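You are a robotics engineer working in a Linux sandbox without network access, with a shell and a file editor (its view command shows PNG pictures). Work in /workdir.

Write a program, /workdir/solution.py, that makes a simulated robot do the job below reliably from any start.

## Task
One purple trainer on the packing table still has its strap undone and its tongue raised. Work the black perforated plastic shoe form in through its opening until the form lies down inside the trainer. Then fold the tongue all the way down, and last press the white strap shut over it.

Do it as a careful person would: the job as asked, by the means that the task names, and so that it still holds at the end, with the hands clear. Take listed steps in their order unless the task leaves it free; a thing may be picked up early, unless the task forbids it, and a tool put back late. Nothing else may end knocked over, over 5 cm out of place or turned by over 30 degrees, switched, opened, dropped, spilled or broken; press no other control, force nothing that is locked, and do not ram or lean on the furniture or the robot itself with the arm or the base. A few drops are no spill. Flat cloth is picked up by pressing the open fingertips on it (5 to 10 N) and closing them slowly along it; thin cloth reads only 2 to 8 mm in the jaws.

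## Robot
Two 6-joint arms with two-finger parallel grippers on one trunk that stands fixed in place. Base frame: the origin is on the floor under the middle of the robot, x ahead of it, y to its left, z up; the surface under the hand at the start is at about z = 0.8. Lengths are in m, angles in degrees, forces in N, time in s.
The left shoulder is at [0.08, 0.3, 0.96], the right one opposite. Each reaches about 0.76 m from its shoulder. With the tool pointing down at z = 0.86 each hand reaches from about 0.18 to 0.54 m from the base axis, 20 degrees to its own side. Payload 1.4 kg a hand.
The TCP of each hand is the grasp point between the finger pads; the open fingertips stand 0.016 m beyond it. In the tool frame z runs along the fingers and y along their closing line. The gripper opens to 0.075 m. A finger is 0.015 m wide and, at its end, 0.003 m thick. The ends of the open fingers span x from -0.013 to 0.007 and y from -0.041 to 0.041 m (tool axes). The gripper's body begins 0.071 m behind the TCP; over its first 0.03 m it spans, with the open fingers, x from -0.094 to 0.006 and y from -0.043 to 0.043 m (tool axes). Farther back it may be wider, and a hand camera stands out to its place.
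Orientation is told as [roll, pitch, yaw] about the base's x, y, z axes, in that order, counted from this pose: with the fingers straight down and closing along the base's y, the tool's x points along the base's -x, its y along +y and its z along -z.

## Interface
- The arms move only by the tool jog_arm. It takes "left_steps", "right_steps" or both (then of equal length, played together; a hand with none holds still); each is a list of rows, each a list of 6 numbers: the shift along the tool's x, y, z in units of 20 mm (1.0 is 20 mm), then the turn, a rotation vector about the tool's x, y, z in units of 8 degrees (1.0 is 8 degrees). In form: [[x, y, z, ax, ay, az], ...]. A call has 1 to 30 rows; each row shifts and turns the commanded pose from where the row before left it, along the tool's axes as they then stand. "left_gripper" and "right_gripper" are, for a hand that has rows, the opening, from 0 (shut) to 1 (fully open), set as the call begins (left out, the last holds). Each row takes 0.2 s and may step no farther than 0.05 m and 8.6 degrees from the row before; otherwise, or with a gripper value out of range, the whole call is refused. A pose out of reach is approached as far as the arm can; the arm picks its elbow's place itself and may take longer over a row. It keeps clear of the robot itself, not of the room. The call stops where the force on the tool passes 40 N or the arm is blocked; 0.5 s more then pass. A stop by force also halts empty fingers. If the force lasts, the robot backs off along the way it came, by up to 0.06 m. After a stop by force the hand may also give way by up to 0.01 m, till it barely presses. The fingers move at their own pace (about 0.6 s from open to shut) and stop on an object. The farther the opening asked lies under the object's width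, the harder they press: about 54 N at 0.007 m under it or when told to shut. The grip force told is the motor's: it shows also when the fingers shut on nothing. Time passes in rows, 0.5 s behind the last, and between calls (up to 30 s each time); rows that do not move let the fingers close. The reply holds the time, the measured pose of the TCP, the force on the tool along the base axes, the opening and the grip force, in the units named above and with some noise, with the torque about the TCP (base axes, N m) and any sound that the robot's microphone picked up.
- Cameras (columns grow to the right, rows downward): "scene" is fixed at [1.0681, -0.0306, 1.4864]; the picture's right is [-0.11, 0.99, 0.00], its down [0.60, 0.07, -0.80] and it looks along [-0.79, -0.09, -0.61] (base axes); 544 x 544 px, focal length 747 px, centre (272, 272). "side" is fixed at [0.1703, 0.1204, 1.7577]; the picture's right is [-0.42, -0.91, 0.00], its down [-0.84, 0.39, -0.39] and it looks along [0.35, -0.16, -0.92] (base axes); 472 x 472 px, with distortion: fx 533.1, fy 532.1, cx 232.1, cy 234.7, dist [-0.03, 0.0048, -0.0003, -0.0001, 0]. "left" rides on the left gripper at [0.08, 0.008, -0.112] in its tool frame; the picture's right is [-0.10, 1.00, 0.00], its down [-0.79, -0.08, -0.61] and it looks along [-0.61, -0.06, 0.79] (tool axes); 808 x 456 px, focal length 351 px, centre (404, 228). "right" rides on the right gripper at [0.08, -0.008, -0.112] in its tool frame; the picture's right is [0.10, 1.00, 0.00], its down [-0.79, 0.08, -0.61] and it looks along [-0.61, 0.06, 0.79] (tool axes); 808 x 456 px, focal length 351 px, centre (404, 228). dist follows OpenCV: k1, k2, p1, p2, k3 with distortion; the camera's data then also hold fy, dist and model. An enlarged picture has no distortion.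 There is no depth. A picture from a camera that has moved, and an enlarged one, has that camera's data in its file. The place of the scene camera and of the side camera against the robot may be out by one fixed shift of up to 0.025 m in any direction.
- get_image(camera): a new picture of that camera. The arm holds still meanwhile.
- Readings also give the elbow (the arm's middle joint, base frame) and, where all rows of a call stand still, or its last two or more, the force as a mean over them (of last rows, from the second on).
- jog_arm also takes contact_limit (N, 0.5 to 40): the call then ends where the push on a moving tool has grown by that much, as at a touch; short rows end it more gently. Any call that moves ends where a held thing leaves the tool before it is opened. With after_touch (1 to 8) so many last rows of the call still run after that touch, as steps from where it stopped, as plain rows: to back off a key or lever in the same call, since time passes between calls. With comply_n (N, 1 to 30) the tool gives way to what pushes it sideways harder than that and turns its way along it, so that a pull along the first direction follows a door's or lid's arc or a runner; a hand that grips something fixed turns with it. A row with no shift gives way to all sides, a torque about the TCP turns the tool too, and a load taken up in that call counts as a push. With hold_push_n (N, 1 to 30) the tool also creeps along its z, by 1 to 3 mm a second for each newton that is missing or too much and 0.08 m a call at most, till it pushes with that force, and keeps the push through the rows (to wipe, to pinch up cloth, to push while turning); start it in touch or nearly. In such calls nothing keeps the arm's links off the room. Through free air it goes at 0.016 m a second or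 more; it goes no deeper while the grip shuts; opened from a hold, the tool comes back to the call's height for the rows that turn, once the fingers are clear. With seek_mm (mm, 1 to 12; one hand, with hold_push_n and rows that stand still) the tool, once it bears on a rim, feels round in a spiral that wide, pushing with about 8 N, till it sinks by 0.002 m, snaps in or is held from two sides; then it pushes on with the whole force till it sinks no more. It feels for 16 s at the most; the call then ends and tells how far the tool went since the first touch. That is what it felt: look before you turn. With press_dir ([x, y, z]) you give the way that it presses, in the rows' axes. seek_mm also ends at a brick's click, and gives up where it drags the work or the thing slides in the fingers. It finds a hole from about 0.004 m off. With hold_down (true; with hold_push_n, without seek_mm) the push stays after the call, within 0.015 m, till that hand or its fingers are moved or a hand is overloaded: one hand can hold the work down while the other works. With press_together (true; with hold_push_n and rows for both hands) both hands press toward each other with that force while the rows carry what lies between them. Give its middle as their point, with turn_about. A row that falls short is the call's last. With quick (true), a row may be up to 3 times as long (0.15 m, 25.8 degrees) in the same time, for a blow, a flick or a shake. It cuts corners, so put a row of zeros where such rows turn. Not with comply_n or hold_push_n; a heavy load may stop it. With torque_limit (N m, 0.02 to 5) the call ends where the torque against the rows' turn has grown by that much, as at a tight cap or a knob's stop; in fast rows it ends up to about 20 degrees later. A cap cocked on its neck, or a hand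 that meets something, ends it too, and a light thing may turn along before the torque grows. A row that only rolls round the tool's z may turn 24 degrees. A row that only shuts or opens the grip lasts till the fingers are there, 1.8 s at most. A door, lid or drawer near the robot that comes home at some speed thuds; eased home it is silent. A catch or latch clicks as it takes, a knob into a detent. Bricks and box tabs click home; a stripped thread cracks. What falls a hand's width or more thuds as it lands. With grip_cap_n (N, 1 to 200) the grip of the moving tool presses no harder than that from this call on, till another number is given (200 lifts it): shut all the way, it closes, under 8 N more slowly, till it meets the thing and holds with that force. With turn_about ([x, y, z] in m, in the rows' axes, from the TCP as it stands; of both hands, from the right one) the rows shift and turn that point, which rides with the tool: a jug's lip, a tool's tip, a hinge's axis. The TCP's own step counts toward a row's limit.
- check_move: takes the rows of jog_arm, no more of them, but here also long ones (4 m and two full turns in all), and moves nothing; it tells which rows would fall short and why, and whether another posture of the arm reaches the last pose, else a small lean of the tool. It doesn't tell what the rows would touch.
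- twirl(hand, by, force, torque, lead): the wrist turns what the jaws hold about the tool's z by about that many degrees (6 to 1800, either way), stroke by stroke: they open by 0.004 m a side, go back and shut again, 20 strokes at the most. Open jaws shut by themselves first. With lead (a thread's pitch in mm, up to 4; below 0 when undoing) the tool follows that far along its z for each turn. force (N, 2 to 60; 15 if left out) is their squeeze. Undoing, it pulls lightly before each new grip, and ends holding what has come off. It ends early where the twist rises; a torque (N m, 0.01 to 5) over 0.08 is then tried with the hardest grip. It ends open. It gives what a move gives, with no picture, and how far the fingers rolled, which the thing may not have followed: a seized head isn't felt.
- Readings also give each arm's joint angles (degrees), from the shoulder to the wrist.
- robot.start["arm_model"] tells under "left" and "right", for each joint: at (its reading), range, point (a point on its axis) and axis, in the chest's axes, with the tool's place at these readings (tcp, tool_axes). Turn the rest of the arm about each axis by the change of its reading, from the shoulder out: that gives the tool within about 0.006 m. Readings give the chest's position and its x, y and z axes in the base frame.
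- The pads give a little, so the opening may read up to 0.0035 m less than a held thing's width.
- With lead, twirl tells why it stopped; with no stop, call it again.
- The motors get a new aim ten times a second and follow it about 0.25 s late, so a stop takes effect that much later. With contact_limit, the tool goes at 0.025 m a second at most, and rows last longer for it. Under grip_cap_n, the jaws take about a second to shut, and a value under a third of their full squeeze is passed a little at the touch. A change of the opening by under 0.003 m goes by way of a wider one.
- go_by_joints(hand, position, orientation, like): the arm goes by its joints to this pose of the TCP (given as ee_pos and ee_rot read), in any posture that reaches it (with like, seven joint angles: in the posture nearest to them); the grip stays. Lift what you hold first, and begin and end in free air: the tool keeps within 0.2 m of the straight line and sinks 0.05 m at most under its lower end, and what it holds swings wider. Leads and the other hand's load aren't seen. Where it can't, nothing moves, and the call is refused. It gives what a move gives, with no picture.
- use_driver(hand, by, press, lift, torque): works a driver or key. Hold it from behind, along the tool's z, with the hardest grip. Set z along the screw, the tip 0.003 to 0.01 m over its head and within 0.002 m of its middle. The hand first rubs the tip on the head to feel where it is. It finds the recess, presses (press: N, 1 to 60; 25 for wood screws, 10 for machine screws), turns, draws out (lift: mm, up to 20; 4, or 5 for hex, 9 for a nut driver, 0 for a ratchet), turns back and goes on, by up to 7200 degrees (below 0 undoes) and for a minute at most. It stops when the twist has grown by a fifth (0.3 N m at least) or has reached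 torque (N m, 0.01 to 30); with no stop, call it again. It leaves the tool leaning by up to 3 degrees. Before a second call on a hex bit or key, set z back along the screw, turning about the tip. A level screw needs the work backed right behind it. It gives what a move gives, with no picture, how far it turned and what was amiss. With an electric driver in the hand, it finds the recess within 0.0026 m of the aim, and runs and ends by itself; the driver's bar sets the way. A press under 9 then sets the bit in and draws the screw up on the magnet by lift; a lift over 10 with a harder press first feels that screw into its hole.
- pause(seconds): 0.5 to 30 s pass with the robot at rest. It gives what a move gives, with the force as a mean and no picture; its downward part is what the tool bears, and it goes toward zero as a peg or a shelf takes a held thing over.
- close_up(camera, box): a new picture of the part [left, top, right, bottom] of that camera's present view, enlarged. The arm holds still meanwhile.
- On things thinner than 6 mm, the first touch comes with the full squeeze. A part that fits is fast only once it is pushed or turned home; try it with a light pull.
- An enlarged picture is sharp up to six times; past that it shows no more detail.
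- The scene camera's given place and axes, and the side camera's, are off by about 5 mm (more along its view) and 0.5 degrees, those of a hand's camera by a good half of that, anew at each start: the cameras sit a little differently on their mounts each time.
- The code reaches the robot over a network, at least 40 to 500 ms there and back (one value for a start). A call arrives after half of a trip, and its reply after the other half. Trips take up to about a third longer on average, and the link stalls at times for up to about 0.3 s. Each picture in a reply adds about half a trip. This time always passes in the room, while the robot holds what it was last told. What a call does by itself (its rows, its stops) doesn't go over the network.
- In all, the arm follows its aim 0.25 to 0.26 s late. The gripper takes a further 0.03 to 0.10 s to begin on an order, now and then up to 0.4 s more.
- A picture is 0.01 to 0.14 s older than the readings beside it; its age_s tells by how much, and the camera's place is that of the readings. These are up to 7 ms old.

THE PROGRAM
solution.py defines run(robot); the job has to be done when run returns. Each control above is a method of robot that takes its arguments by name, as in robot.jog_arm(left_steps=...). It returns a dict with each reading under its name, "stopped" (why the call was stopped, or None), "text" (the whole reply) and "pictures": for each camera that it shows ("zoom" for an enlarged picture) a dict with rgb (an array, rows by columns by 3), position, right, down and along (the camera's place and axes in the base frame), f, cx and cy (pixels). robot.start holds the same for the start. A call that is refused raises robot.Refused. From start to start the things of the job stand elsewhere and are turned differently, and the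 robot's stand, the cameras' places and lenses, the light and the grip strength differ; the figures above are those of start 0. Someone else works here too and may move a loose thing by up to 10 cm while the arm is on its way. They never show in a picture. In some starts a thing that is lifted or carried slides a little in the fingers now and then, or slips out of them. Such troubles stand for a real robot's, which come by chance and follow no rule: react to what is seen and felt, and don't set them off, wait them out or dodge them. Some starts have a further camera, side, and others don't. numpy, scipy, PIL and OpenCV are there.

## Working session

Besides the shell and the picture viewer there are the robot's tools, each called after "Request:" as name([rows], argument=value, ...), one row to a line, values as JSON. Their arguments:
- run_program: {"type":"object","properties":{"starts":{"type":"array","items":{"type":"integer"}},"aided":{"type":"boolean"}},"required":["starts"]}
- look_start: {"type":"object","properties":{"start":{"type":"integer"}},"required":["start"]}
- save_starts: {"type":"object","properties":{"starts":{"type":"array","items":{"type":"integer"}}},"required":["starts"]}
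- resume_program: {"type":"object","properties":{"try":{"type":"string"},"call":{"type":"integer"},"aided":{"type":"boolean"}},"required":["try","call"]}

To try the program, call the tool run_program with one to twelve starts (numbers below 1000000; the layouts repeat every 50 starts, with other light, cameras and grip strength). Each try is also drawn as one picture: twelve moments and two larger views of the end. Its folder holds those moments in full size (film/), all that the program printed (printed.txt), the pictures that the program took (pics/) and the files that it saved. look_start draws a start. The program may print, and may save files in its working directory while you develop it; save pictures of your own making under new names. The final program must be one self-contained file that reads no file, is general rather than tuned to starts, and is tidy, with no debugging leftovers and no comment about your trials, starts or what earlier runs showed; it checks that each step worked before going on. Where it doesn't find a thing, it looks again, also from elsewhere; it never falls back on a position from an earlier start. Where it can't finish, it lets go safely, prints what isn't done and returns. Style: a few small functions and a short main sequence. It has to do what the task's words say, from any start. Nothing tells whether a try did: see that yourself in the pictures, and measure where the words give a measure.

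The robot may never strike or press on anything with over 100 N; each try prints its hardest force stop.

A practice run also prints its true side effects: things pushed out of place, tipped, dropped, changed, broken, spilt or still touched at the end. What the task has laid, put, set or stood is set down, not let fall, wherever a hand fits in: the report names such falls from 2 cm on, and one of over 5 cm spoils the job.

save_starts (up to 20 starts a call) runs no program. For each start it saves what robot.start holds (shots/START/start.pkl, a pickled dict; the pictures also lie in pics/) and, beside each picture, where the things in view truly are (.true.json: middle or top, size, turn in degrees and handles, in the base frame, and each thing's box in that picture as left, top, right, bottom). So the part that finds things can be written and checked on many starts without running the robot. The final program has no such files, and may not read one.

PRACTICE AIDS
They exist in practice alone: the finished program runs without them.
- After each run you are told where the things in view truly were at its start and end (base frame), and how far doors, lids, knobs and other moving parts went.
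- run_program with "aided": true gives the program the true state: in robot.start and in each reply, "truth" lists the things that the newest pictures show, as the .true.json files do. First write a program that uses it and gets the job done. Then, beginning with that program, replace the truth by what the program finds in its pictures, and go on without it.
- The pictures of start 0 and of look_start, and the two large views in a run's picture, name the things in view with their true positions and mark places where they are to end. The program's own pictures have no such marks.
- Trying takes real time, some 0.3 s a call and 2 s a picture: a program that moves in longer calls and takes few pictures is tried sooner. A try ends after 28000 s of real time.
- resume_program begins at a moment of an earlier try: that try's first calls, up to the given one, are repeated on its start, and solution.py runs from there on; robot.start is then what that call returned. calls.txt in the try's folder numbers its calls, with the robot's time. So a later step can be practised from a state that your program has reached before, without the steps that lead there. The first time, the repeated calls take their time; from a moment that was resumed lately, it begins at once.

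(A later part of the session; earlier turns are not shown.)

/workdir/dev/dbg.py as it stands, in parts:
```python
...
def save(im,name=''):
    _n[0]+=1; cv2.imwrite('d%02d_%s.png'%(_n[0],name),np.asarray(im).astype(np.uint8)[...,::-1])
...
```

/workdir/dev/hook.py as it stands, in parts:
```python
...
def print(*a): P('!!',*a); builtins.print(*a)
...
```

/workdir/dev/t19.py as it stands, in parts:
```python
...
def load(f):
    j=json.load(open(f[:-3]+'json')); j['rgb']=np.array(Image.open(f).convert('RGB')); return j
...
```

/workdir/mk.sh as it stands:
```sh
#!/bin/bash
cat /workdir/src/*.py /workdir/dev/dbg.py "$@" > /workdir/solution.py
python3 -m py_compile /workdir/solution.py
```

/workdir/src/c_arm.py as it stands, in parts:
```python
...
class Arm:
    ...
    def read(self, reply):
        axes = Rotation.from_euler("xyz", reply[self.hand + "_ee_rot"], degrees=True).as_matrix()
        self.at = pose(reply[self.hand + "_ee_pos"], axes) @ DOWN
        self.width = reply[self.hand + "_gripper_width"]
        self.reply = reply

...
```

View /tmp/m.png

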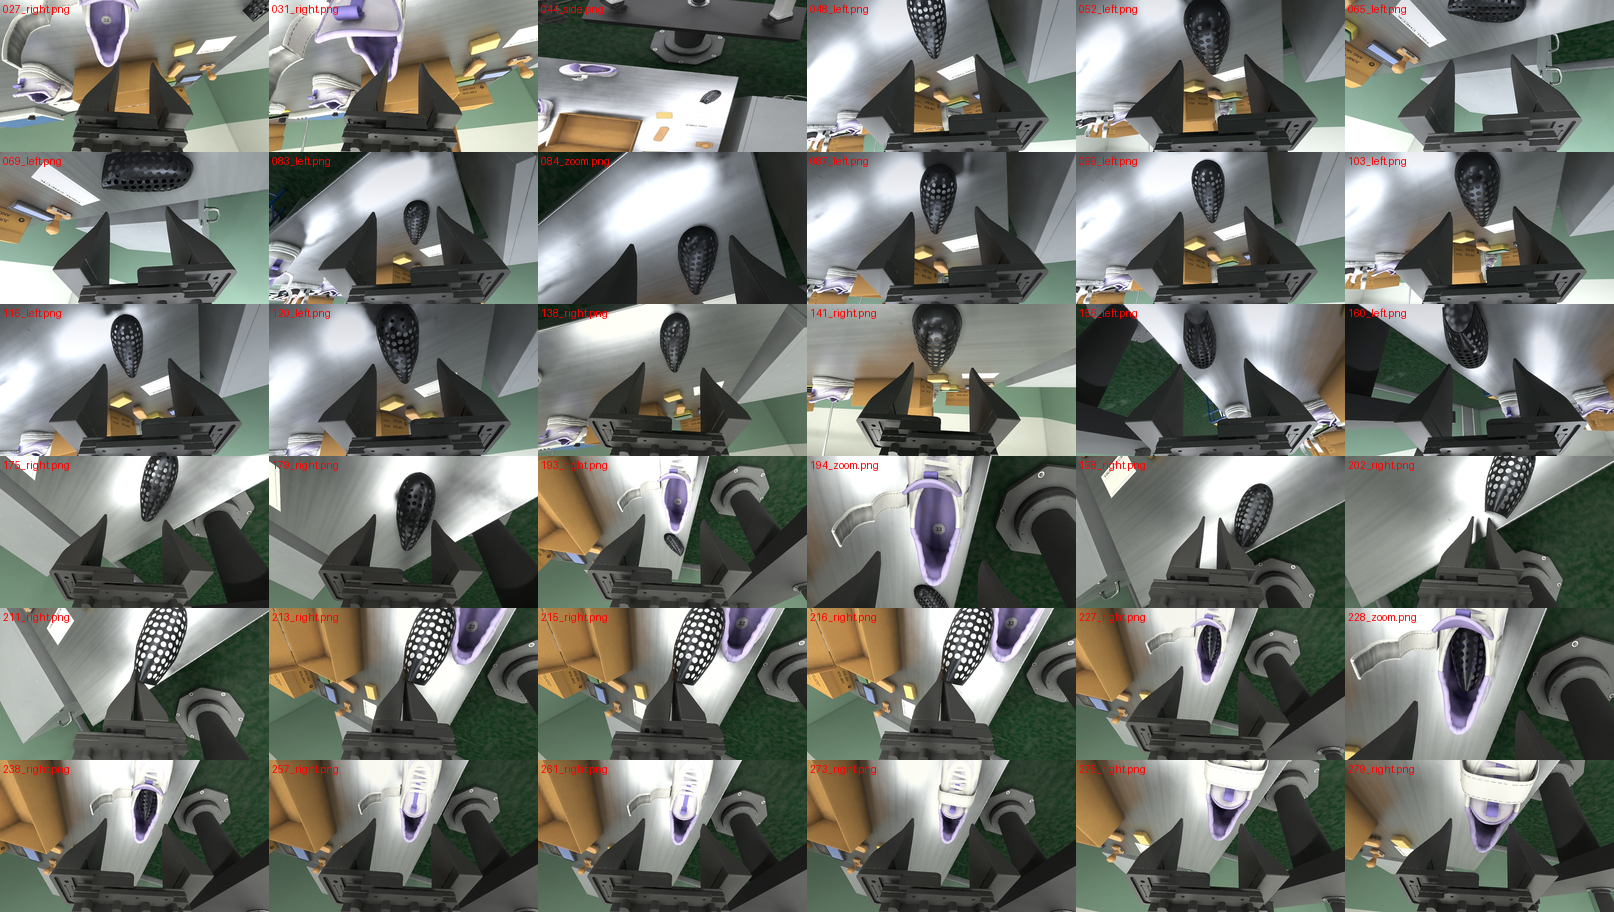

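```bash
cd /workdir && cp solution.py final_v3.py && cp -r src src_v3 && ./mk.sh dev/hook.py && python3 - <<'E'
from PIL import Image
d='/workdir/runs/083_start404/pics/'
a=Image.open(d+'228_zoom.png'); b=Image.open(d+'238_right.png').crop((340,40,540,260)).resize((600,660),Image.LANCZOS)
a=a.resize((int(a.width*660/a.height),660))
im=Image.new('RGB',(a.width+600,660)); im.paste(a,(0,0)); im.paste(b,(a.width,0)); im.save('/tmp/m.png')
E
```

```text
(no output)
```

View /tmp/m.png

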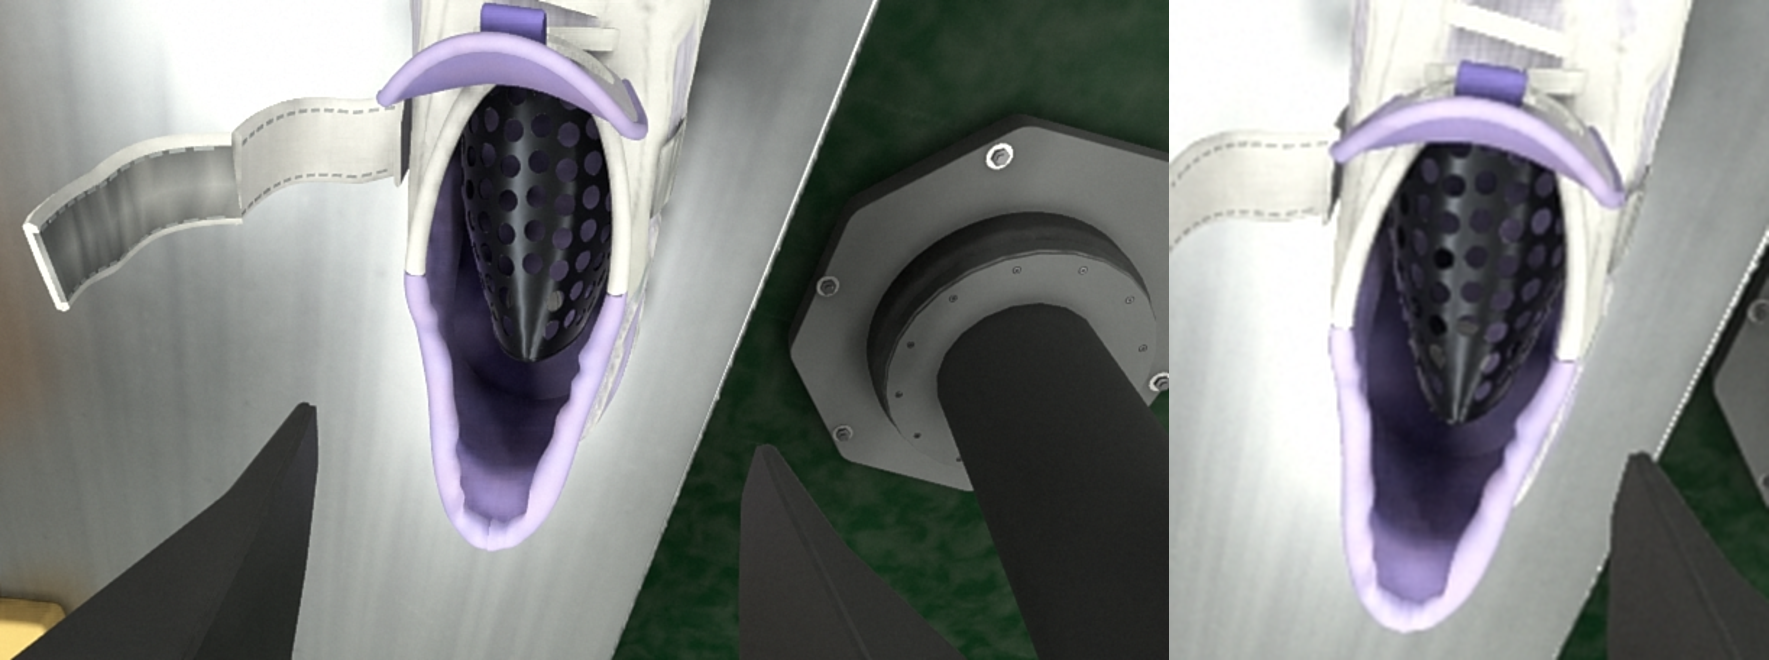

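Request:
run_program(starts=[404], aided=true)

```text
start 404: the program ran to its end; ended at 403 s after 201 calls; force stops 0; side effects: none; picture: runs/084_start404/film.png
truly, at the start (base frame, m): small shoe form middle [0.606, 0.163, 0.818], turned 63.0 degrees; small purple right trainer middle [0.644, -0.12, 0.852], turned 89.0 degrees; shoe tongue middle [0.611, -0.118, 0.903], turned to 75.0 degrees (shut 0.0, open 75.0); hook-and-loop strap middle [0.64, -0.179, 0.882], turned to 88.0 degrees (shut 0.0, open 88.0); strap end middle [0.639, -0.2, 0.936], turned to 70.4 degrees (shut 0.0, open 70.0); inner side of the collar middle [0.677, -0.148, 0.871], turned to -0.0 degrees (shut 0.0, open 28.0); outer side of the collar middle [0.678, -0.092, 0.871], turned to -0.0 degrees (shut 0.0, open 28.0); check card middle [0.78, 0.14, 0.8], turned -88.0 degrees; outer side of the collar middle [0.815, -0.429, 0.871], turned to -0.0 degrees (shut 0.0, open 28.0); top drawer middle [0.712, 0.53, 0.661], slid to 0.0 (shut 0.0, open 0.415)
truly, at the end (base frame, m): small shoe form middle [0.637, -0.124, 0.84], turned 92.0 degrees; small purple right trainer middle [0.644, -0.126, 0.852], turned 89.0 degrees; shoe tongue middle [0.649, -0.125, 0.879], turned to -0.0 degrees (shut 0.0, open 75.0); hook-and-loop strap middle [0.641, -0.143, 0.883], turned to -0.0 degrees (shut 0.0, open 88.0)
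truly, parts that move: shoe tongue turns from 0 (shut) to 75 (open) degrees: 75 at the start, -0 to 75 on the way, -0 at the end; hook-and-loop strap turns from 0 (shut) to 88 (open) degrees: 88 at the start, -0 to 88 on the way, -0 at the end; strap end turns from 0 (shut) to 70 (open) degrees: 70.4 at the start, 70.4 to 70.4 on the way, 70.4 at the end; inner side of the collar turns from 0 (shut) to 28 (open) degrees: -0 at the start, -0 to -0 on the way, -0 at the end; outer side of the collar turns from 0 (shut) to 28 (open) degrees: -0 at the start, -0 to -0 on the way, -0 at the end; outer side of the collar turns from 0 (shut) to 28 (open) degrees: -0 at the start, -0 to -0 on the way, -0 at the end; top drawer slides from 0 (shut) to 415 (open) mm: 0 at the start, 0 to 0 on the way, 0 at the end; shoe tongue turns from 0 (shut) to 75 (open) degrees: 75 at the start, 75 to 75 on the way, 75 at the end
```

```bash
cd /workdir && ./lg.sh 084 404 | cut -c1-190 | sed -n 10,75p; grep -h "^seat" -B1 runs/0[6-8]*_start*/log.txt 2>/dev/null | grep -o "form \[[^]]*\] y[-0-9]* t\?[0-9]*" | sort | uniq | wc -l; cat lg.sh
```

```text
 see trainer .87 [10.1 7.4 1.1 -0.4 -2 -0.8]
 see trainer .92 [9.5 6.8 1 -0.5 -2.4 -0.8]
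57s r grip<drag [-0.4 0.3 1.7] w8 F0 | shoe [.563 -.202] 85 form [367 -11 18] y-22 co 5.9
64s r drag<bring [0.3 1.6 -3.9] w7 F-1 | shoe [.514 -.333 .853] -175 t1 form [-135 -486 18] y-122 co 6.7
66s r grip<drag<bring [-0.4 1 -1.6] w41 F-2 | shoe [.514 -.332] -174 form [-143 -483 18] y-123 
 see form .92 [5.7 11.3 -0.2 -0 -0 -0.1]
plan left w .0515 cost 1 to [0.5 .174] 63.0
87s l travel<hover [3.8 -1.7 2.5] w75 F2 | shoe [.514 -.332] -174 form [-119 -488 18] y-123 
 see form 1.00 [-23.4 -0.6 -8.4 0.6 -0.7 -2.5]
 see form .76 [-29.4 5.6 0.3 154.7 -88.8 16.4]
88s l drag<bring [6.3 -1.8 7.6] w75 F-1 | shoe [.514 -.332] -174 form [-50 -505 18] y-127 
 see form .61 [16.6 -12.1 -9 0.6 -0.7 3.5]
100s l grip<drag [4.9 -1.1 5.7] w51 F2 | shoe [.514 -.332] -174 form [-54 -503 18] y-125 
103s l drag<bring [6.5 -1 5.6] w51 F-1 | shoe [.514 -.332] -174 form [-35 -515 18] y-122 
104s l drag<bring [6.6 -1.3 5.5] w50 F-0 | shoe [.514 -.332] -174 form [-29 -517 18] y-122 
107s l grip<drag<bring [6.9 -1 5.4] w75 F1 | 
plan left w .0515 cost 1.1 to [.51 .05] 160.0
 see form 1.00 [-1.6 3.5 -0.8 -0.4 -0.2 -1 ]
 see form .82 [-5.1 5.2 0.4 160 -80.6 17.2]
 see form .90 [-4.1 5.7 0.9 -0.4 -0.3 -1.1]
126s l grip<drag [0.2 -0.4 1.7] w52 F1 | shoe [.514 -.332] -174 form [-31 -520 18] y-124 
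132s l drag<bring [4.1 2.4 7.8] w51 F2 | shoe [.514 -.332] -174 form [-47 -393 18] y-27 t1 
135s l grip<drag<bring [4.1 3.1 8.6] w75 F1 | shoe [.514 -.332] -174 form [-46 -393 18] y-27 
plan left w .0515 cost 1 to [.505 -.08 ] -143.0
 see form 1.00 [8.3 -0.9 1.9 -0.1 -0.1 -0.7]
 see form .90 [7.7 -2.6 6.8 -64.3 -167 -13.7]
 see form .78 [8.7 1.3 1.9 -0.1 -0.1 -0.9]
159s l grip<drag [2 -0.8 8.1] w47 F1 | shoe [.514 -.332] -174 form [-49 -384 18] y-33 t1 
163s l drag<bring [0 0 0] w40 F0 : the held thing left the tool| shoe [.514 -.332] -174 form [-58 -354 18] y29 
165s l grip<drag<bring [0.2 0.3 -0.1] w75 F0 | 
plan left w .0515 cost 1 to [.505 -.08 ] -143.0
 see form .91 [-1.6 0.4 2.9 -0.2 -0.6 -0.9]
 see form .49 [-2.5 1.8 11.1 101.8 -147.6 -10.9]
 see form .95 [-0.4 3.7 2.4 -0.2 -0.7 -0.9]
184s l grip<drag [-0.2 -0.1 3.5] w51 F2 | shoe [.514 -.332] -174 form [-64 -353 18] y27 
187s l drag<bring [7.9 -0.8 15.6] w47 F3 | shoe [.514 -.332] -174 form [-39 -243 18] y37 
189s l drag<bring [13.3 -4 17.5] w45 F2 | shoe [.514 -.332] -174 form [-38 -239 18] y38 
191s l grip<drag<bring [5.9 -3.5 14.2] w75 F1 | 
214s r grip<survey<survey [-2.5 2.6 0.7] w74 F0 | 
 see trainer .82 [3.5 -2.2 -2.2 -1.4 -1 -0.8]
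rgb purple [97 87 126] .22
colour purple
 see form .99 [-2.7 10.2 1.6 -0.7 -0.8 -1.1]
 see form .85 [-1 7.7 7.3 125.3 -127.5 -16 ]
 see form .98 [-3.6 5.8 3.1 -0.7 -0.8 -1.2]
231s r pick_form<fetch_form [-4.5 3.1 2.6] w18 F0 | shoe [.514 -.332] -174 form [-43 -233 18] y38 
234s r grip<pinch<pick_form [-3.1 5.4 3.1] w1 F2 | shoe [.514 -.332] -174 form [-46 -237 19] y36 t2 [.799 .839]
236s r grip<pinch<pick_form [-3 5.3 3.1] w0 F2 | shoe [.514 -.332] -174 form [-47 -237 19] y36 t2 [.799 .839]
239s r carry_form<fetch_form [-4.5 2.3 1 ] w0 F-2 | shoe [.514 -.332] -174 form [-32 -241 136] y31 t12 [.905 .966]
 see form .91 [-1.2 7.2 123.5 17.1 7.9 2.4]
243s r lead_form<enter [-3.3 3 -0.5] w0 F-3 | shoe [.514 -.332] -174 form [-43 -68 153] y-10 t31 [.909 .998]
 see trainer .75 [4.6 2.8 -2 -1.4 -1 -0.3]
244s r lead_form<enter [-3 1.3 1 ] w0 F1 | shoe [.514 -.332] -174 form [-44 -69 155] y-10 t30 [.91 .999]
 see trainer .75 [4.5 5.2 -1.9 -1.3 -1 0 ]
 see form .89 [2.9 14.1 139.8 39.7 -4.2 6.1]
255s r lead_form<enter [0.9 5.7 7.1] w0 F2 | shoe [.514 -.332] -175 form [-3 7 60] y-2 t22 [.822 .899]
257s r grip<carry_form<fetch_form [2.8 3.9 8.7] w10 F4 | shoe [.52 -.33] -174 form [0 13 55] y-2 t21 [.817 .892]
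262s r lead_form<carry_form [-2.8 1.6 -0.5] w10 F-2 | shoe [.52 -.33] -174 form [2 7 40] y3 t2 [.819 .86]
270s r grip<survey<survey [-2 1.8 0.8] w75 F-1 | 
 see trainer .93 [2.7 -2.8 -3.3 -1.1 -1 -0 ]
rgb black [66 69 74] .01
colour black
273s r grip<press<press [-1.9 1.6 0.7] w16 F-3 | 
seat 61
287s r grip<survey<survey [-2.9 2.6 1.2] w75 F-2 | 
 see trainer .94 [2.9 -0.1 -5 -1 -1.2 0.3]
42
#!/bin/bash
# lg.sh run start [all]
sed 's/ t0 / /g; s/\[0.799, 0.83[67]\]//; s/<close_on//; s/<pull/<drag/; s/ pull<drag/ drag<bring/; s/<insert_form//; s/<attempt//; s/<ready_trainer//; s/<put_trainer_back//; s/stopped in row [0-9]* (\w* hand)//; s/; the comma.*|/|/; s/  */ /g; s/\. / /g; s/\.\]/]/g; s/\[ /[/g; s/ se [-0-9.]*//; s/shoe form/form/; s/, 0.852\]/]/; s/0\.\([0-9][0-9]\)/.\1/g; s/\.0 / /g; s/,//g' /workdir/runs/$1_start$2/log.txt
```

```bash
cd /workdir && python3 - <<'E'
import glob,re
rows=[]
for f in sorted(glob.glob('runs/0[5-8]*_start*/log.txt')):
    s=open(f).read()
    if 'strap ' not in s: continue
    m=re.findall(r'form \[([^\]]*)\] y(-?\d+) t(\d+) \[([^\]]*)\]',s)
    seat=re.findall(r'seat (\d+)',s)
    if m: rows.append((int(m[-1][2]),f[5:-8],m[-1][0],m[-1][1],m[-1][3],seat))
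rows.sort(reverse=True)
print(len(rows),[r[0] for r in rows])
for r in rows[:10]: print(r)
E
```

```text
79 [7, 6, 6, 5, 3, 3, 3, 3, 3, 3, 3, 3, 3, 3, 3, 3, 3, 3, 3, 3, 3, 2, 2, 2, 2, 2, 2, 2, 2, 2, 2, 2, 2, 2, 2, 2, 2, 2, 2, 2, 2, 2, 2, 2, 2, 2, 2, 2, 2, 2, 2, 2, 2, 2, 2, 2, 2, 2, 2, 2, 2, 2, 2, 2, 2, 2, 2, 2, 2, 2, 2, 2, 2, 2, 2, 2, 2, 2, 0]
(7, '055_start68', ' 2. -7. 44.', '0', '0.819, 0.869', ['57'])
(6, '052_start63', ' 2. -3. 43.', '1', '0.819, 0.868', ['56'])
(6, '051_start54', ' 2. -3. 43.', '2', '0.819, 0.868', ['59'])
(5, '081_start133', '  4. -15.  42.', '-4', '0.819, 0.865', ['57'])
(3, '079_start36', ' 3. -6. 40.', '-2', '0.819, 0.861', ['53'])
(3, '074_start25', ' 2.  2. 40.', '8', '0.819, 0.861', ['56'])
(3, '074_start22', ' 3.  2. 40.', '4', '0.819, 0.86', ['55'])
(3, '063_start207', ' 2.  2. 40.', '2', '0.819, 0.86', ['63'])
(3, '061_start160', ' 2. -1. 40.', '0', '0.819, 0.861', ['53'])
(3, '060_start106', ' 1.  2. 40.', '2', '0.819, 0.86', ['50'])
```

```bash
cd /workdir && cat src/*.py > solution.py && cmp solution.py final_v3.py && python3 -m py_compile solution.py && grep -c -E "truth|open\(|_log" solution.py
```

```text
0
```

Request:
run_program(starts=[40,41,42,43,44,45,46,47,48,49])

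```text
start 40: the program ran to its end; ended at 319 s after 163 calls; force stops 0; side effects: none; picture: runs/085_start40/film.png
truly, at the start (base frame, m): small shoe form middle [0.452, 0.006, 0.818], turned -84.0 degrees; small purple right trainer middle [0.581, -0.184, 0.852], turned 15.0 degrees; shoe tongue middle [0.574, -0.152, 0.903], turned to 75.0 degrees (shut 0.0, open 75.0); hook-and-loop strap middle [0.523, -0.196, 0.882], turned to 88.0 degrees (shut 0.0, open 88.0); strap end middle [0.503, -0.201, 0.936], turned to 70.4 degrees (shut 0.0, open 70.0); inner side of the collar middle [0.563, -0.223, 0.871], turned to -0.0 degrees (shut 0.0, open 28.0); outer side of the collar middle [0.618, -0.209, 0.871], turned to -0.0 degrees (shut 0.0, open 28.0); check card middle [0.73, 0.19, 0.8], turned -88.0 degrees; crepe rubber block middle [0.71, 0.06, 0.81], turned -78.0 degrees; small purple left trainer middle [0.801, -0.405, 0.852], turned -86.0 degrees; top drawer middle [0.662, 0.58, 0.661], slid to 0.0 (shut 0.0, open 0.415)
truly, at the end (base frame, m): small shoe form middle [0.573, -0.177, 0.839], turned 15.0 degrees; small purple right trainer middle [0.577, -0.19, 0.852], turned 16.0 degrees; shoe tongue middle [0.579, -0.194, 0.879], turned to -0.0 degrees (shut 0.0, open 75.0); hook-and-loop strap middle [0.56, -0.193, 0.883], turned to -0.0 degrees (shut 0.0, open 88.0); inner side of the collar middle [0.561, -0.231, 0.871], turned to -0.0 degrees (shut 0.0, open 28.0)
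truly, parts that move: shoe tongue turns from 0 (shut) to 75 (open) degrees: 75 at the start, -0 to 75 on the way, -0 at the end; hook-and-loop strap turns from 0 (shut) to 88 (open) degrees: 88 at the start, -0 to 88 on the way, -0 at the end; strap end turns from 0 (shut) to 70 (open) degrees: 70.4 at the start, -0 to 70.4 on the way, -0 at the end; inner side of the collar turns from 0 (shut) to 28 (open) degrees: -0 at the start, -0 to 9.4 on the way, -0 at the end; outer side of the collar turns from 0 (shut) to 28 (open) degrees: -0 at the start, -0 to 0.3 on the way, -0 at the end; top drawer slides from 0 (shut) to 415 (open) mm: 0 at the start, 0 to 0 on the way, 0 at the end; shoe box lid turns from 0 (shut) to 125 (open) degrees: 108 at the start, 108 to 108 on the way, 108 at the end; shoe tongue turns from 0 (shut) to 75 (open) degrees: 75 at the start, 75 to 75 on the way, 75 at the end

start 41: the program ran to its end; ended at 290 s after 148 calls; force stops 0; side effects: none; picture: runs/085_start41/film.png
truly, at the start (base frame, m): small shoe form middle [0.519, -0.058, 0.818], turned -53.0 degrees; small purple right trainer middle [0.663, -0.126, 0.852], turned 167.0 degrees; shoe tongue middle [0.655, -0.158, 0.903], turned to 75.0 degrees (shut 0.0, open 75.0); hook-and-loop strap middle [0.72, -0.142, 0.882], turned to 88.0 degrees (shut 0.0, open 88.0); outer side of the collar middle [0.642, -0.087, 0.871], turned to -0.0 degrees (shut 0.0, open 28.0); check card middle [0.73, 0.19, 0.8], turned -88.0 degrees; inner side of the collar middle [0.697, -0.099, 0.871], turned to -0.0 degrees (shut 0.0, open 28.0); outer side of the collar middle [0.765, -0.379, 0.871], turned to -0.0 degrees (shut 0.0, open 28.0); strap end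 middle [0.74, -0.147, 0.936], turned to 70.4 degrees (shut 0.0, open 70.0); inner side of the collar middle [0.77, -0.435, 0.871], turned to -0.0 degrees (shut 0.0, open 28.0); crepe rubber block middle [0.71, 0.06, 0.81], turned -78.0 degrees; strap end middle [0.802, -0.373, 0.869], turned to -0.0 degrees (shut 0.0, open 70.0); shoe tongue middle [0.797, -0.405, 0.879], turned to -0.0 degrees (shut 0.0, open 75.0); small purple left trainer middle [0.801, -0.405, 0.852], turned -86.0 degrees; hook-and-loop strap middle [0.805, -0.422, 0.883], turned to -0.0 degrees (shut 0.0, open 88.0); top drawer middle [0.662, 0.58, 0.661], slid to 0.0 (shut 0.0, open 0.415)
truly, at the end (base frame, m): small shoe form middle [0.638, -0.159, 0.84], turned 163.0 degrees; small purple right trainer middle [0.64, -0.159, 0.852], turned 165.0 degrees; shoe tongue middle [0.641, -0.155, 0.879], turned to -0.0 degrees (shut 0.0, open 75.0); hook-and-loop strap middle [0.656, -0.166, 0.883], turned to -0.0 degrees (shut 0.0, open 88.0)
truly, parts that move: shoe tongue turns from 0 (shut) to 75 (open) degrees: 75 at the start, 75 to 75 on the way, 75 at the end; hook-and-loop strap turns from 0 (shut) to 88 (open) degrees: 88 at the start, 88 to 88 on the way, 88 at the end; outer side of the collar turns from 0 (shut) to 28 (open) degrees: -0 at the start, -0 to -0 on the way, -0 at the end; inner side of the collar turns from 0 (shut) to 28 (open) degrees: -0 at the start, -0 to -0 on the way, -0 at the end; outer side of the collar turns from 0 (shut) to 28 (open) degrees: -0 at the start, -0 to -0 on the way, -0 at the end; strap end turns from 0 (shut) to 70 (open) degrees: 70.4 at the start, 70.4 to 70.4 on the way, 70.4 at the end; inner side of the collar turns from 0 (shut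) to 28 (open) degrees: -0 at the start, -0 to -0 on the way, -0 at the end; strap end turns from 0 (shut) to 70 (open) degrees: -0 at the start, -0 to -0 on the way, -0 at the end

start 42: the program ran to its end; ended at 296 s after 151 calls; force stops 0; side effects: none; picture: runs/085_start42/film.png
truly, at the start (base frame, m): small shoe form middle [0.502, 0.156, 0.818], turned 115.0 degrees; small purple right trainer middle [0.605, -0.176, 0.852], turned -79.0 degrees; shoe tongue middle [0.638, -0.171, 0.903], turned to 75.0 degrees (shut 0.0, open 75.0); hook-and-loop strap middle [0.597, -0.117, 0.882], turned to 88.0 degrees (shut 0.0, open 88.0); outer side of the collar middle [0.578, -0.211, 0.871], turned to -0.0 degrees (shut 0.0, open 28.0); inner side of the collar middle [0.567, -0.155, 0.871], turned to -0.0 degrees (shut 0.0, open 28.0); strap end middle [0.593, -0.097, 0.936], turned to 70.4 degrees (shut 0.0, open 70.0); check card middle [0.78, 0.19, 0.8], turned -88.0 degrees; outer side of the collar middle [0.815, -0.379, 0.871], turned to -0.0 degrees (shut 0.0, open 28.0); crepe rubber block middle [0.76, 0.06, 0.81], turned -78.0 degrees; inner side of the collar middle [0.82, -0.435, 0.871], turned to -0.0 degrees (shut 0.0, open 28.0)
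truly, at the end (base frame, m): small shoe form middle [0.601, -0.185, 0.844], turned -80.0 degrees; small purple right trainer middle [0.607, -0.183, 0.852], turned -81.0 degrees; shoe tongue middle [0.603, -0.185, 0.879], turned to -0.0 degrees (shut 0.0, open 75.0); hook-and-loop strap middle [0.607, -0.166, 0.883], turned to -0.0 degrees (shut 0.0, open 88.0); outer side of the collar middle [0.578, -0.217, 0.871], turned to -0.0 degrees (shut 0.0, open 28.0)
truly, parts that move: shoe tongue turns from 0 (shut) to 75 (open) degrees: 75 at the start, -0 to 75 on the way, -0 at the end; hook-and-loop strap turns from 0 (shut) to 88 (open) degrees: 88 at the start, -0 to 88 on the way, -0 at the end; outer side of the collar turns from 0 (shut) to 28 (open) degrees: -0 at the start, -0 to -0 on the way, -0 at the end; inner side of the collar turns from 0 (shut) to 28 (open) degrees: -0 at the start, -0 to -0 on the way, -0 at the end; strap end turns from 0 (shut) to 70 (open) degrees: 70.4 at the start, -0 to 70.4 on the way, -0 at the end; outer side of the collar turns from 0 (shut) to 28 (open) degrees: -0 at the start, -0 to -0 on the way, -0 at the end; inner side of the collar turns from 0 (shut) to 28 (open) degrees: -0 at the start, -0 to -0 on the way, -0 at the end; outer side of the collar turns from 0 (shut) to 28 (open) degrees: -0 at the start, -0 to -0 on the way, -0 at the end

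start 43: the program ran to its end; ended at 314 s after 150 calls; force stops 0; side effects: none; picture: runs/085_start43/film.png
truly, at the start (base frame, m): small shoe form middle [0.627, 0.035, 0.818], turned 169.0 degrees; small purple right trainer middle [0.535, -0.117, 0.852], turned -87.0 degrees; shoe tongue middle [0.568, -0.117, 0.903], turned to 75.0 degrees (shut 0.0, open 75.0); hook-and-loop strap middle [0.535, -0.058, 0.882], turned to 88.0 degrees (shut 0.0, open 88.0); outer side of the collar middle [0.503, -0.148, 0.871], turned to -0.0 degrees (shut 0.0, open 28.0); inner side of the collar middle [0.5, -0.091, 0.871], turned to -0.0 degrees (shut 0.0, open 28.0); strap end middle [0.535, -0.037, 0.936], turned to 70.4 degrees (shut 0.0, open 70.0); check card middle [0.78, 0.14, 0.8], turned -88.0 degrees; top drawer middle [0.712, 0.53, 0.661], slid to 0.0 (shut 0.0, open 0.415)
truly, at the end (base frame, m): small shoe form middle [0.546, -0.125, 0.839], turned -91.0 degrees; small purple right trainer middle [0.533, -0.125, 0.852], turned -91.0 degrees; shoe tongue middle [0.529, -0.125, 0.879], turned to -0.0 degrees (shut 0.0, open 75.0); hook-and-loop strap middle [0.536, -0.108, 0.883], turned to -0.0 degrees (shut 0.0, open 88.0); outer side of the collar middle [0.499, -0.153, 0.871], turned to -0.0 degrees (shut 0.0, open 28.0); strap end middle [0.535, -0.157, 0.869], turned to -0.0 degrees (shut 0.0, open 70.0)
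truly, parts that move: shoe tongue turns from 0 (shut) to 75 (open) degrees: 75 at the start, -0 to 75 on the way, -0 at the end; hook-and-loop strap turns from 0 (shut) to 88 (open) degrees: 88 at the start, -0 to 88 on the way, -0 at the end; outer side of the collar turns from 0 (shut) to 28 (open) degrees: -0 at the start, -0 to -0 on the way, -0 at the end; inner side of the collar turns from 0 (shut) to 28 (open) degrees: -0 at the start, -0 to 1 on the way, -0 at the end; strap end turns from 0 (shut) to 70 (open) degrees: 70.4 at the start, -0 to 70.4 on the way, -0 at the end; top drawer slides from 0 (shut) to 415 (open) mm: 0 at the start, 0 to 0 on the way, 0 at the end; outer side of the collar turns from 0 (shut) to 28 (open) degrees: -0 at the start, -0 to -0 on the way, -0 at the end; strap end turns from 0 (shut) to 70 (open) degrees: 70.4 at the start, 70.4 to 70.4 on the way, 70.4 at the end

start 44: the program ran to its end; ended at 310 s after 145 calls; force stops 0; side effects: none; picture: runs/085_start44/film.png
truly, at the start (base frame, m): small shoe form middle [0.559, 0.215, 0.818], turned 144.0 degrees; small purple right trainer middle [0.627, -0.081, 0.852], turned 132.0 degrees; shoe tongue middle [0.602, -0.103, 0.903], turned to 75.0 degrees (shut 0.0, open 75.0); hook-and-loop strap middle [0.664, -0.128, 0.882], turned to 88.0 degrees (shut 0.0, open 88.0); strap end middle [0.678, -0.143, 0.936], turned to 70.4 degrees (shut 0.0, open 70.0); check card middle [0.73, 0.24, 0.8], turned -88.0 degrees; inner side of the collar middle [0.67, -0.079, 0.871], turned to -0.0 degrees (shut 0.0, open 28.0); outer side of the collar middle [0.633, -0.037, 0.871], turned to -0.0 degrees (shut 0.0, open 28.0); crepe rubber block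 middle [0.71, 0.11, 0.81], turned -78.0 degrees
truly, at the end (base frame, m): small shoe form middle [0.62, -0.086, 0.844], turned 129.0 degrees; small purple right trainer middle [0.617, -0.091, 0.852], turned 130.0 degrees; shoe tongue middle [0.62, -0.088, 0.879], turned to -0.0 degrees (shut 0.0, open 75.0); hook-and-loop strap middle [0.626, -0.106, 0.883], turned to -0.0 degrees (shut 0.0, open 88.0)
truly, parts that move: shoe tongue turns from 0 (shut) to 75 (open) degrees: 75 at the start, -0 to 75 on the way, -0 at the end; hook-and-loop strap turns from 0 (shut) to 88 (open) degrees: 88 at the start, -0 to 88 on the way, -0 at the end; strap end turns from 0 (shut) to 70 (open) degrees: 70.4 at the start, 70.4 to 70.4 on the way, 70.4 at the end; inner side of the collar turns from 0 (shut) to 28 (open) degrees: -0 at the start, -0 to 5.5 on the way, -0 at the end; outer side of the collar turns from 0 (shut) to 28 (open) degrees: -0 at the start, -0 to 15.2 on the way, -0 at the end; shoe box lid turns from 0 (shut) to 125 (open) degrees: 108 at the start, 108 to 108 on the way, 108 at the end; outer side of the collar turns from 0 (shut) to 28 (open) degrees: -0 at the start, -0 to 6.4 on the way, 6.4 at the end; strap end turns from 0 (shut) to 70 (open) degrees: 70.4 at the start, 70.4 to 70.4 on the way, 70.4 at the end

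start 45: the program ran to its end; ended at 430 s after 201 calls; force stops 0; side effects: none; picture: runs/085_start45/film.png
truly, at the start (base frame, m): small shoe form middle [0.649, 0.051, 0.818], turned 97.0 degrees; small purple right trainer middle [0.666, -0.197, 0.852], turned 56.0 degrees; shoe tongue middle [0.64, -0.178, 0.903], turned to 75.0 degrees (shut 0.0, open 75.0); hook-and-loop strap middle [0.631, -0.245, 0.882], turned to 88.0 degrees (shut 0.0, open 88.0); strap end middle [0.619, -0.261, 0.936], turned to 70.4 degrees (shut 0.0, open 70.0); inner side of the collar middle [0.679, -0.239, 0.871], turned to -0.0 degrees (shut 0.0, open 28.0); outer side of the collar middle [0.71, -0.192, 0.871], turned to -0.0 degrees (shut 0.0, open 28.0); check card middle [0.78, 0.14, 0.8], turned -88.0 degrees; outer side of the collar middle [0.815, -0.429, 0.871], turned to -0.0 degrees (shut 0.0, open 28.0)
truly, at the end (base frame, m): small shoe form middle [0.661, -0.218, 0.84], turned 55.0 degrees; small purple right trainer middle [0.655, -0.216, 0.852], turned 55.0 degrees; shoe tongue middle [0.659, -0.218, 0.879], turned to -0.0 degrees (shut 0.0, open 75.0); hook-and-loop strap middle [0.643, -0.228, 0.883], turned to -0.0 degrees (shut 0.0, open 88.0)
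truly, parts that move: shoe tongue turns from 0 (shut) to 75 (open) degrees: 75 at the start, -0 to 75 on the way, -0 at the end; hook-and-loop strap turns from 0 (shut) to 88 (open) degrees: 88 at the start, -0 to 88 on the way, -0 at the end; strap end turns from 0 (shut) to 70 (open) degrees: 70.4 at the start, 70.4 to 70.4 on the way, 70.4 at the end; inner side of the collar turns from 0 (shut) to 28 (open) degrees: -0 at the start, -0 to -0 on the way, -0 at the end; outer side of the collar turns from 0 (shut) to 28 (open) degrees: -0 at the start, -0 to -0 on the way, -0 at the end; outer side of the collar turns from 0 (shut) to 28 (open) degrees: -0 at the start, -0 to -0 on the way, -0 at the end; shoe tongue turns from 0 (shut) to 75 (open) degrees: 75 at the start, 75 to 75 on the way, 75 at the end; hook-and-loop strap turns from 0 (shut) to 88 (open) degrees: 88 at the start, 88 to 88 on the way, 88 at the end
insert_form: the shoe form is not where it was

start 46: the program ran to its end; ended at 334 s after 165 calls; force stops 0; side effects: none; picture: runs/085_start46/film.png
truly, at the start (base frame, m): small shoe form middle [0.6, 0.192, 0.818], turned 129.0 degrees; small purple right trainer middle [0.575, -0.095, 0.852], turned -69.0 degrees; shoe tongue middle [0.606, -0.084, 0.903], turned to 75.0 degrees (shut 0.0, open 75.0); hook-and-loop strap middle [0.557, -0.038, 0.882], turned to 88.0 degrees (shut 0.0, open 88.0); outer side of the collar middle [0.555, -0.134, 0.871], turned to -0.0 degrees (shut 0.0, open 28.0); inner side of the collar middle [0.534, -0.081, 0.871], turned to -0.0 degrees (shut 0.0, open 28.0); strap end middle [0.55, -0.019, 0.936], turned to 70.4 degrees (shut 0.0, open 70.0); check card middle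 [0.78, 0.24, 0.8], turned -88.0 degrees; crepe rubber block middle [0.76, 0.11, 0.81], turned -78.0 degrees
truly, at the end (base frame, m): small shoe form middle [0.59, -0.104, 0.84], turned -62.0 degrees; small purple right trainer middle [0.583, -0.105, 0.852], turned -70.0 degrees; shoe tongue middle [0.579, -0.107, 0.879], turned to -0.0 degrees (shut 0.0, open 75.0); hook-and-loop strap middle [0.58, -0.088, 0.883], turned to -0.0 degrees (shut 0.0, open 88.0)
truly, parts that move: shoe tongue turns from 0 (shut) to 75 (open) degrees: 75 at the start, -0 to 75 on the way, -0 at the end; hook-and-loop strap turns from 0 (shut) to 88 (open) degrees: 88 at the start, -0 to 88 on the way, -0 at the end; outer side of the collar turns from 0 (shut) to 28 (open) degrees: -0 at the start, -0 to -0 on the way, -0 at the end; inner side of the collar turns from 0 (shut) to 28 (open) degrees: -0 at the start, -0 to 0.4 on the way, -0 at the end; strap end turns from 0 (shut) to 70 (open) degrees: 70.4 at the start, -0 to 70.4 on the way, -0 at the end; shoe tongue turns from 0 (shut) to 75 (open) degrees: 75 at the start, 75 to 75 on the way, 75 at the end; outer side of the collar turns from 0 (shut) to 28 (open) degrees: -0 at the start, -0 to 7.7 on the way, 7.7 at the end; inner side of the collar turns from 0 (shut) to 28 (open) degrees: -0 at the start, -0 to 13.3 on the way, 13.3 at the end

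start 47: the program ran to its end; ended at 353 s after 158 calls; force stops 1, the hardest at 40 N; side effects: none; picture: runs/085_start47/film.png
truly, at the start (base frame, m): small shoe form middle [0.462, 0.169, 0.818], turned 51.0 degrees; small purple right trainer middle [0.456, -0.052, 0.852], turned -97.0 degrees; shoe tongue middle [0.489, -0.056, 0.903], turned to 75.0 degrees (shut 0.0, open 75.0); hook-and-loop strap middle [0.466, 0.007, 0.882], turned to 88.0 degrees (shut 0.0, open 88.0); outer side of the collar middle [0.419, -0.076, 0.871], turned to -0.0 degrees (shut 0.0, open 28.0); inner side of the collar middle [0.426, -0.02, 0.871], turned to -0.0 degrees (shut 0.0, open 28.0); strap end middle [0.469, 0.027, 0.936], turned to 70.4 degrees (shut 0.0, open 70.0); check card middle [0.68, 0.24, 0.8], turned -88.0 degrees; outer side of the collar middle [0.715, -0.329, 0.871], turned to -0.0 degrees (shut 0.0, open 28.0); inner side of the collar middle [0.72, -0.385, 0.871], turned to -0.0 degrees (shut 0.0, open 28.0); crepe rubber block middle [0.66, 0.11, 0.81], turned -78.0 degrees; shoe tongue middle [0.747, -0.355, 0.879], turned to -0.0 degrees (shut 0.0, open 75.0); strap end middle [0.752, -0.323, 0.869], turned to -0.0 degrees (shut 0.0, open 70.0); small purple left trainer middle [0.751, -0.355, 0.852], turned -86.0 degrees; hook-and-loop strap middle [0.755, -0.372, 0.883], turned to -0.0 degrees (shut 0.0, open 88.0); rubber stamp middle [0.82, 0.29, 0.838], turned -85.0 degrees
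truly, at the end (base frame, m): small shoe form middle [0.47, -0.058, 0.84], turned -104.0 degrees; small purple right trainer middle [0.463, -0.055, 0.852], turned -101.0 degrees; shoe tongue middle [0.458, -0.055, 0.879], turned to -0.0 degrees (shut 0.0, open 75.0); hook-and-loop strap middle [0.469, -0.039, 0.883], turned to -0.0 degrees (shut 0.0, open 88.0); outer side of the collar middle [0.424, -0.077, 0.871], turned to -0.0 degrees (shut 0.0, open 28.0); strap end middle [0.459, -0.087, 0.869], turned to -0.0 degrees (shut 0.0, open 70.0)
truly, parts that move: shoe tongue turns from 0 (shut) to 75 (open) degrees: 75 at the start, 75 to 75 on the way, 75 at the end; hook-and-loop strap turns from 0 (shut) to 88 (open) degrees: 88 at the start, 88 to 88 on the way, 88 at the end; outer side of the collar turns from 0 (shut) to 28 (open) degrees: -0 at the start, -0 to -0 on the way, -0 at the end; inner side of the collar turns from 0 (shut) to 28 (open) degrees: -0 at the start, -0 to -0 on the way, -0 at the end; strap end turns from 0 (shut) to 70 (open) degrees: 70.4 at the start, 70.4 to 70.4 on the way, 70.4 at the end; outer side of the collar turns from 0 (shut) to 28 (open) degrees: -0 at the start, -0 to -0 on the way, -0 at the end; inner side of the collar turns from 0 (shut) to 28 (open) degrees: -0 at the start, -0 to -0 on the way, -0 at the end; shoe tongue turns from 0 (shut) to 75 (open) degrees: -0 at the start, -0 to -0 on the way, -0 at the end
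fold_tongue: the arm was stopped on its way

start 48: the program ran to its end; ended at 305 s after 145 calls; force stops 0; side effects: none; picture: runs/085_start48/film.png
truly, at the start (base frame, m): small shoe form middle [0.599, 0.164, 0.818], turned -96.0 degrees; small purple right trainer middle [0.559, -0.061, 0.852], turned -169.0 degrees; shoe tongue middle [0.564, -0.094, 0.903], turned to 75.0 degrees (shut 0.0, open 75.0); hook-and-loop strap middle [0.618, -0.053, 0.882], turned to 88.0 degrees (shut 0.0, open 88.0); outer side of the collar middle [0.524, -0.034, 0.871], turned to -0.0 degrees (shut 0.0, open 28.0); inner side of the collar middle [0.58, -0.023, 0.871], turned to -0.0 degrees (shut 0.0, open 28.0); strap end middle [0.638, -0.05, 0.936], turned to 70.4 degrees (shut 0.0, open 70.0); check card middle [0.73, 0.19, 0.8], turned -88.0 degrees; outer side of the collar middle [0.765, -0.379, 0.871], turned to -0.0 degrees (shut 0.0, open 28.0); inner side of the collar middle [0.77, -0.435, 0.871], turned to -0.0 degrees (shut 0.0, open 28.0); crepe rubber block middle [0.71, 0.06, 0.81], turned -78.0 degrees; strap end middle [0.802, -0.373, 0.869], turned to -0.0 degrees (shut 0.0, open 70.0); small purple left trainer middle [0.801, -0.405, 0.852], turned -86.0 degrees; top drawer middle [0.662, 0.58, 0.661], slid to 0.0 (shut 0.0, open 0.415)
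truly, at the end (base frame, m): small shoe form middle [0.561, -0.076, 0.84], turned -169.0 degrees; small purple right trainer middle [0.562, -0.064, 0.852], turned -166.0 degrees; shoe tongue middle [0.56, -0.06, 0.879], turned to -0.0 degrees (shut 0.0, open 75.0); hook-and-loop strap middle [0.579, -0.063, 0.883], turned to -0.0 degrees (shut 0.0, open 88.0)
truly, parts that move: shoe tongue turns from 0 (shut) to 75 (open) degrees: 75 at the start, -0 to 75 on the way, -0 at the end; hook-and-loop strap turns from 0 (shut) to 88 (open) degrees: 88 at the start, -0 to 88 on the way, -0 at the end; outer side of the collar turns from 0 (shut) to 28 (open) degrees: -0 at the start, -0 to -0 on the way, -0 at the end; inner side of the collar turns from 0 (shut) to 28 (open) degrees: -0 at the start, -0 to -0 on the way, -0 at the end; strap end turns from 0 (shut) to 70 (open) degrees: 70.4 at the start, 70.4 to 70.4 on the way, 70.4 at the end; outer side of the collar turns from 0 (shut) to 28 (open) degrees: -0 at the start, -0 to -0 on the way, -0 at the end; inner side of the collar turns from 0 (shut) to 28 (open) degrees: -0 at the start, -0 to -0 on the way, -0 at the end; strap end turns from 0 (shut) to 70 (open) degrees: -0 at the start, -0 to -0 on the way, -0 at the end

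start 49: the program ran to its end; ended at 314 s after 149 calls; force stops 0; side effects: none; picture: runs/085_start49/film.png
truly, at the start (base frame, m): small shoe form middle [0.529, 0.175, 0.818], turned 69.0 degrees; small purple right trainer middle [0.445, -0.063, 0.852], turned -101.0 degrees; shoe tongue middle [0.477, -0.071, 0.903], turned to 75.0 degrees (shut 0.0, open 75.0); hook-and-loop strap middle [0.459, -0.005, 0.882], turned to 88.0 degrees (shut 0.0, open 88.0); outer side of the collar middle [0.407, -0.085, 0.871], turned to -0.0 degrees (shut 0.0, open 28.0); inner side of the collar middle [0.417, -0.03, 0.871], turned to -0.0 degrees (shut 0.0, open 28.0); strap end middle [0.464, 0.014, 0.936], turned to 70.4 degrees (shut 0.0, open 70.0); check card middle [0.68, 0.19, 0.8], turned -88.0 degrees; crepe rubber block middle [0.66, 0.06, 0.81], turned -78.0 degrees; small purple left trainer middle [0.751, -0.405, 0.852], turned -86.0 degrees; top drawer middle [0.612, 0.58, 0.661], slid to 0.0 (shut 0.0, open 0.415); rubber stamp middle [0.82, 0.24, 0.838], turned -85.0 degrees; shoe box middle [0.81, -0.16, 0.855], turned -180.0 degrees
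truly, at the end (base frame, m): small shoe form middle [0.442, -0.071, 0.84], turned -109.0 degrees; small purple right trainer middle [0.436, -0.069, 0.852], turned -103.0 degrees; shoe tongue middle [0.431, -0.069, 0.879], turned to -0.0 degrees (shut 0.0, open 75.0); hook-and-loop strap middle [0.442, -0.053, 0.883], turned to -0.0 degrees (shut 0.0, open 88.0); outer side of the collar middle [0.397, -0.09, 0.871], turned to -0.0 degrees (shut 0.0, open 28.0); strap end middle [0.431, -0.101, 0.869], turned to -0.0 degrees (shut 0.0, open 70.0)
truly, parts that move: shoe tongue turns from 0 (shut) to 75 (open) degrees: 75 at the start, -0 to 75 on the way, -0 at the end; hook-and-loop strap turns from 0 (shut) to 88 (open) degrees: 88 at the start, -0 to 88 on the way, -0 at the end; outer side of the collar turns from 0 (shut) to 28 (open) degrees: -0 at the start, -0 to -0 on the way, -0 at the end; inner side of the collar turns from 0 (shut) to 28 (open) degrees: -0 at the start, -0 to 0.6 on the way, -0 at the end; strap end turns from 0 (shut) to 70 (open) degrees: 70.4 at the start, -0 to 70.4 on the way, -0 at the end; top drawer slides from 0 (shut) to 415 (open) mm: 0 at the start, 0 to 0 on the way, 0 at the end; shoe tongue turns from 0 (shut) to 75 (open) degrees: 75 at the start, 75 to 75 on the way, 75 at the end; inner side of the collar turns from 0 (shut) to 28 (open) degrees: -0 at the start, -0 to -0 on the way, -0 at the end
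```

```bash
cd /workdir && python3 - <<'E'
from PIL import Image,ImageDraw
import glob,json,numpy as np
def surveys(d):
    out=[]
    for f in sorted(glob.glob(d+'/pics/*_right.png')):
        j=json.load(open(f[:-3]+'json')); p=j['position']
        if p[1]<-.37 and p[2]>1.05 and abs(p[0]-.505)<.07 and j['along'][1]>.3: out.append(f)
    return out
im=Image.new('RGB',(160*10,230*2))
for c,s in enumerate(range(40,50)):
    fs=surveys(f'runs/085_start{s}'); print(s,[f[-13:-10] for f in fs])
    for r,f in enumerate((fs[-5 if s==47 else -4],fs[-1])):
        t=Image.open(f).crop((340,50,500,280)); ImageDraw.Draw(t).text((3,3),f'{s} {f[-13:-10]}',fill='red'); im.paste(t,(c*160,r*230))
im.save('/tmp/m.png')
E
ls runs/085_start41/pics | grep png | tr '\n' ' '; echo; ls runs/085_start47/pics | grep png | tr '\n' ' '
```

```text
40 ['074', '107', '119', '138', '142', '155']
41 ['074', '107', '119', '140', '145', '159']
42 ['075', '109', '121', '140', '144', '157']
43 ['076', '109', '121', '140', '144', '157']
44 ['075', '109', '121', '140', '144', '157']
45 ['128', '159', '171', '189', '193', '206']
46 ['094', '128', '139', '158', '163', '175']
47 ['073', '107', '119', '128', '148', '153', '165']
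48 ['074', '107', '120', '139', '143', '156']
49 ['075', '109', '121', '140', '144', '157']
000_left.png 000_right.png 000_scene.png 000_side.png 005_side.png 009_right.png 014_right.png 026_side.png 030_right.png 033_right.png 050_left.png 055_left.png 074_right.png 078_right.png 081_right.png 090_right.png 093_right.png 095_right.png 096_right.png 107_right.png 108_zoom.png 119_right.png 120_zoom.png 140_right.png 141_zoom.png 145_right.png 146_zoom.png 159_right.png 161_right.png 162_zoom.png 165_right.png 175_right.png 
000_left.png 000_right.png 000_scene.png 000_side.png 005_side.png 009_right.png 012_right.png 027_side.png 030_left.png 034_left.png 049_left.png 053_left.png 073_right.png 077_right.png 081_right.png 091_right.png 093_right.png 095_right.png 096_right.png 107_right.png 119_right.png 128_right.png 129_zoom.png 148_right.png 153_right.png 165_right.png 169_right.png 170_zoom.png 174_right.png 186_right.png 187_zoom.png 
```

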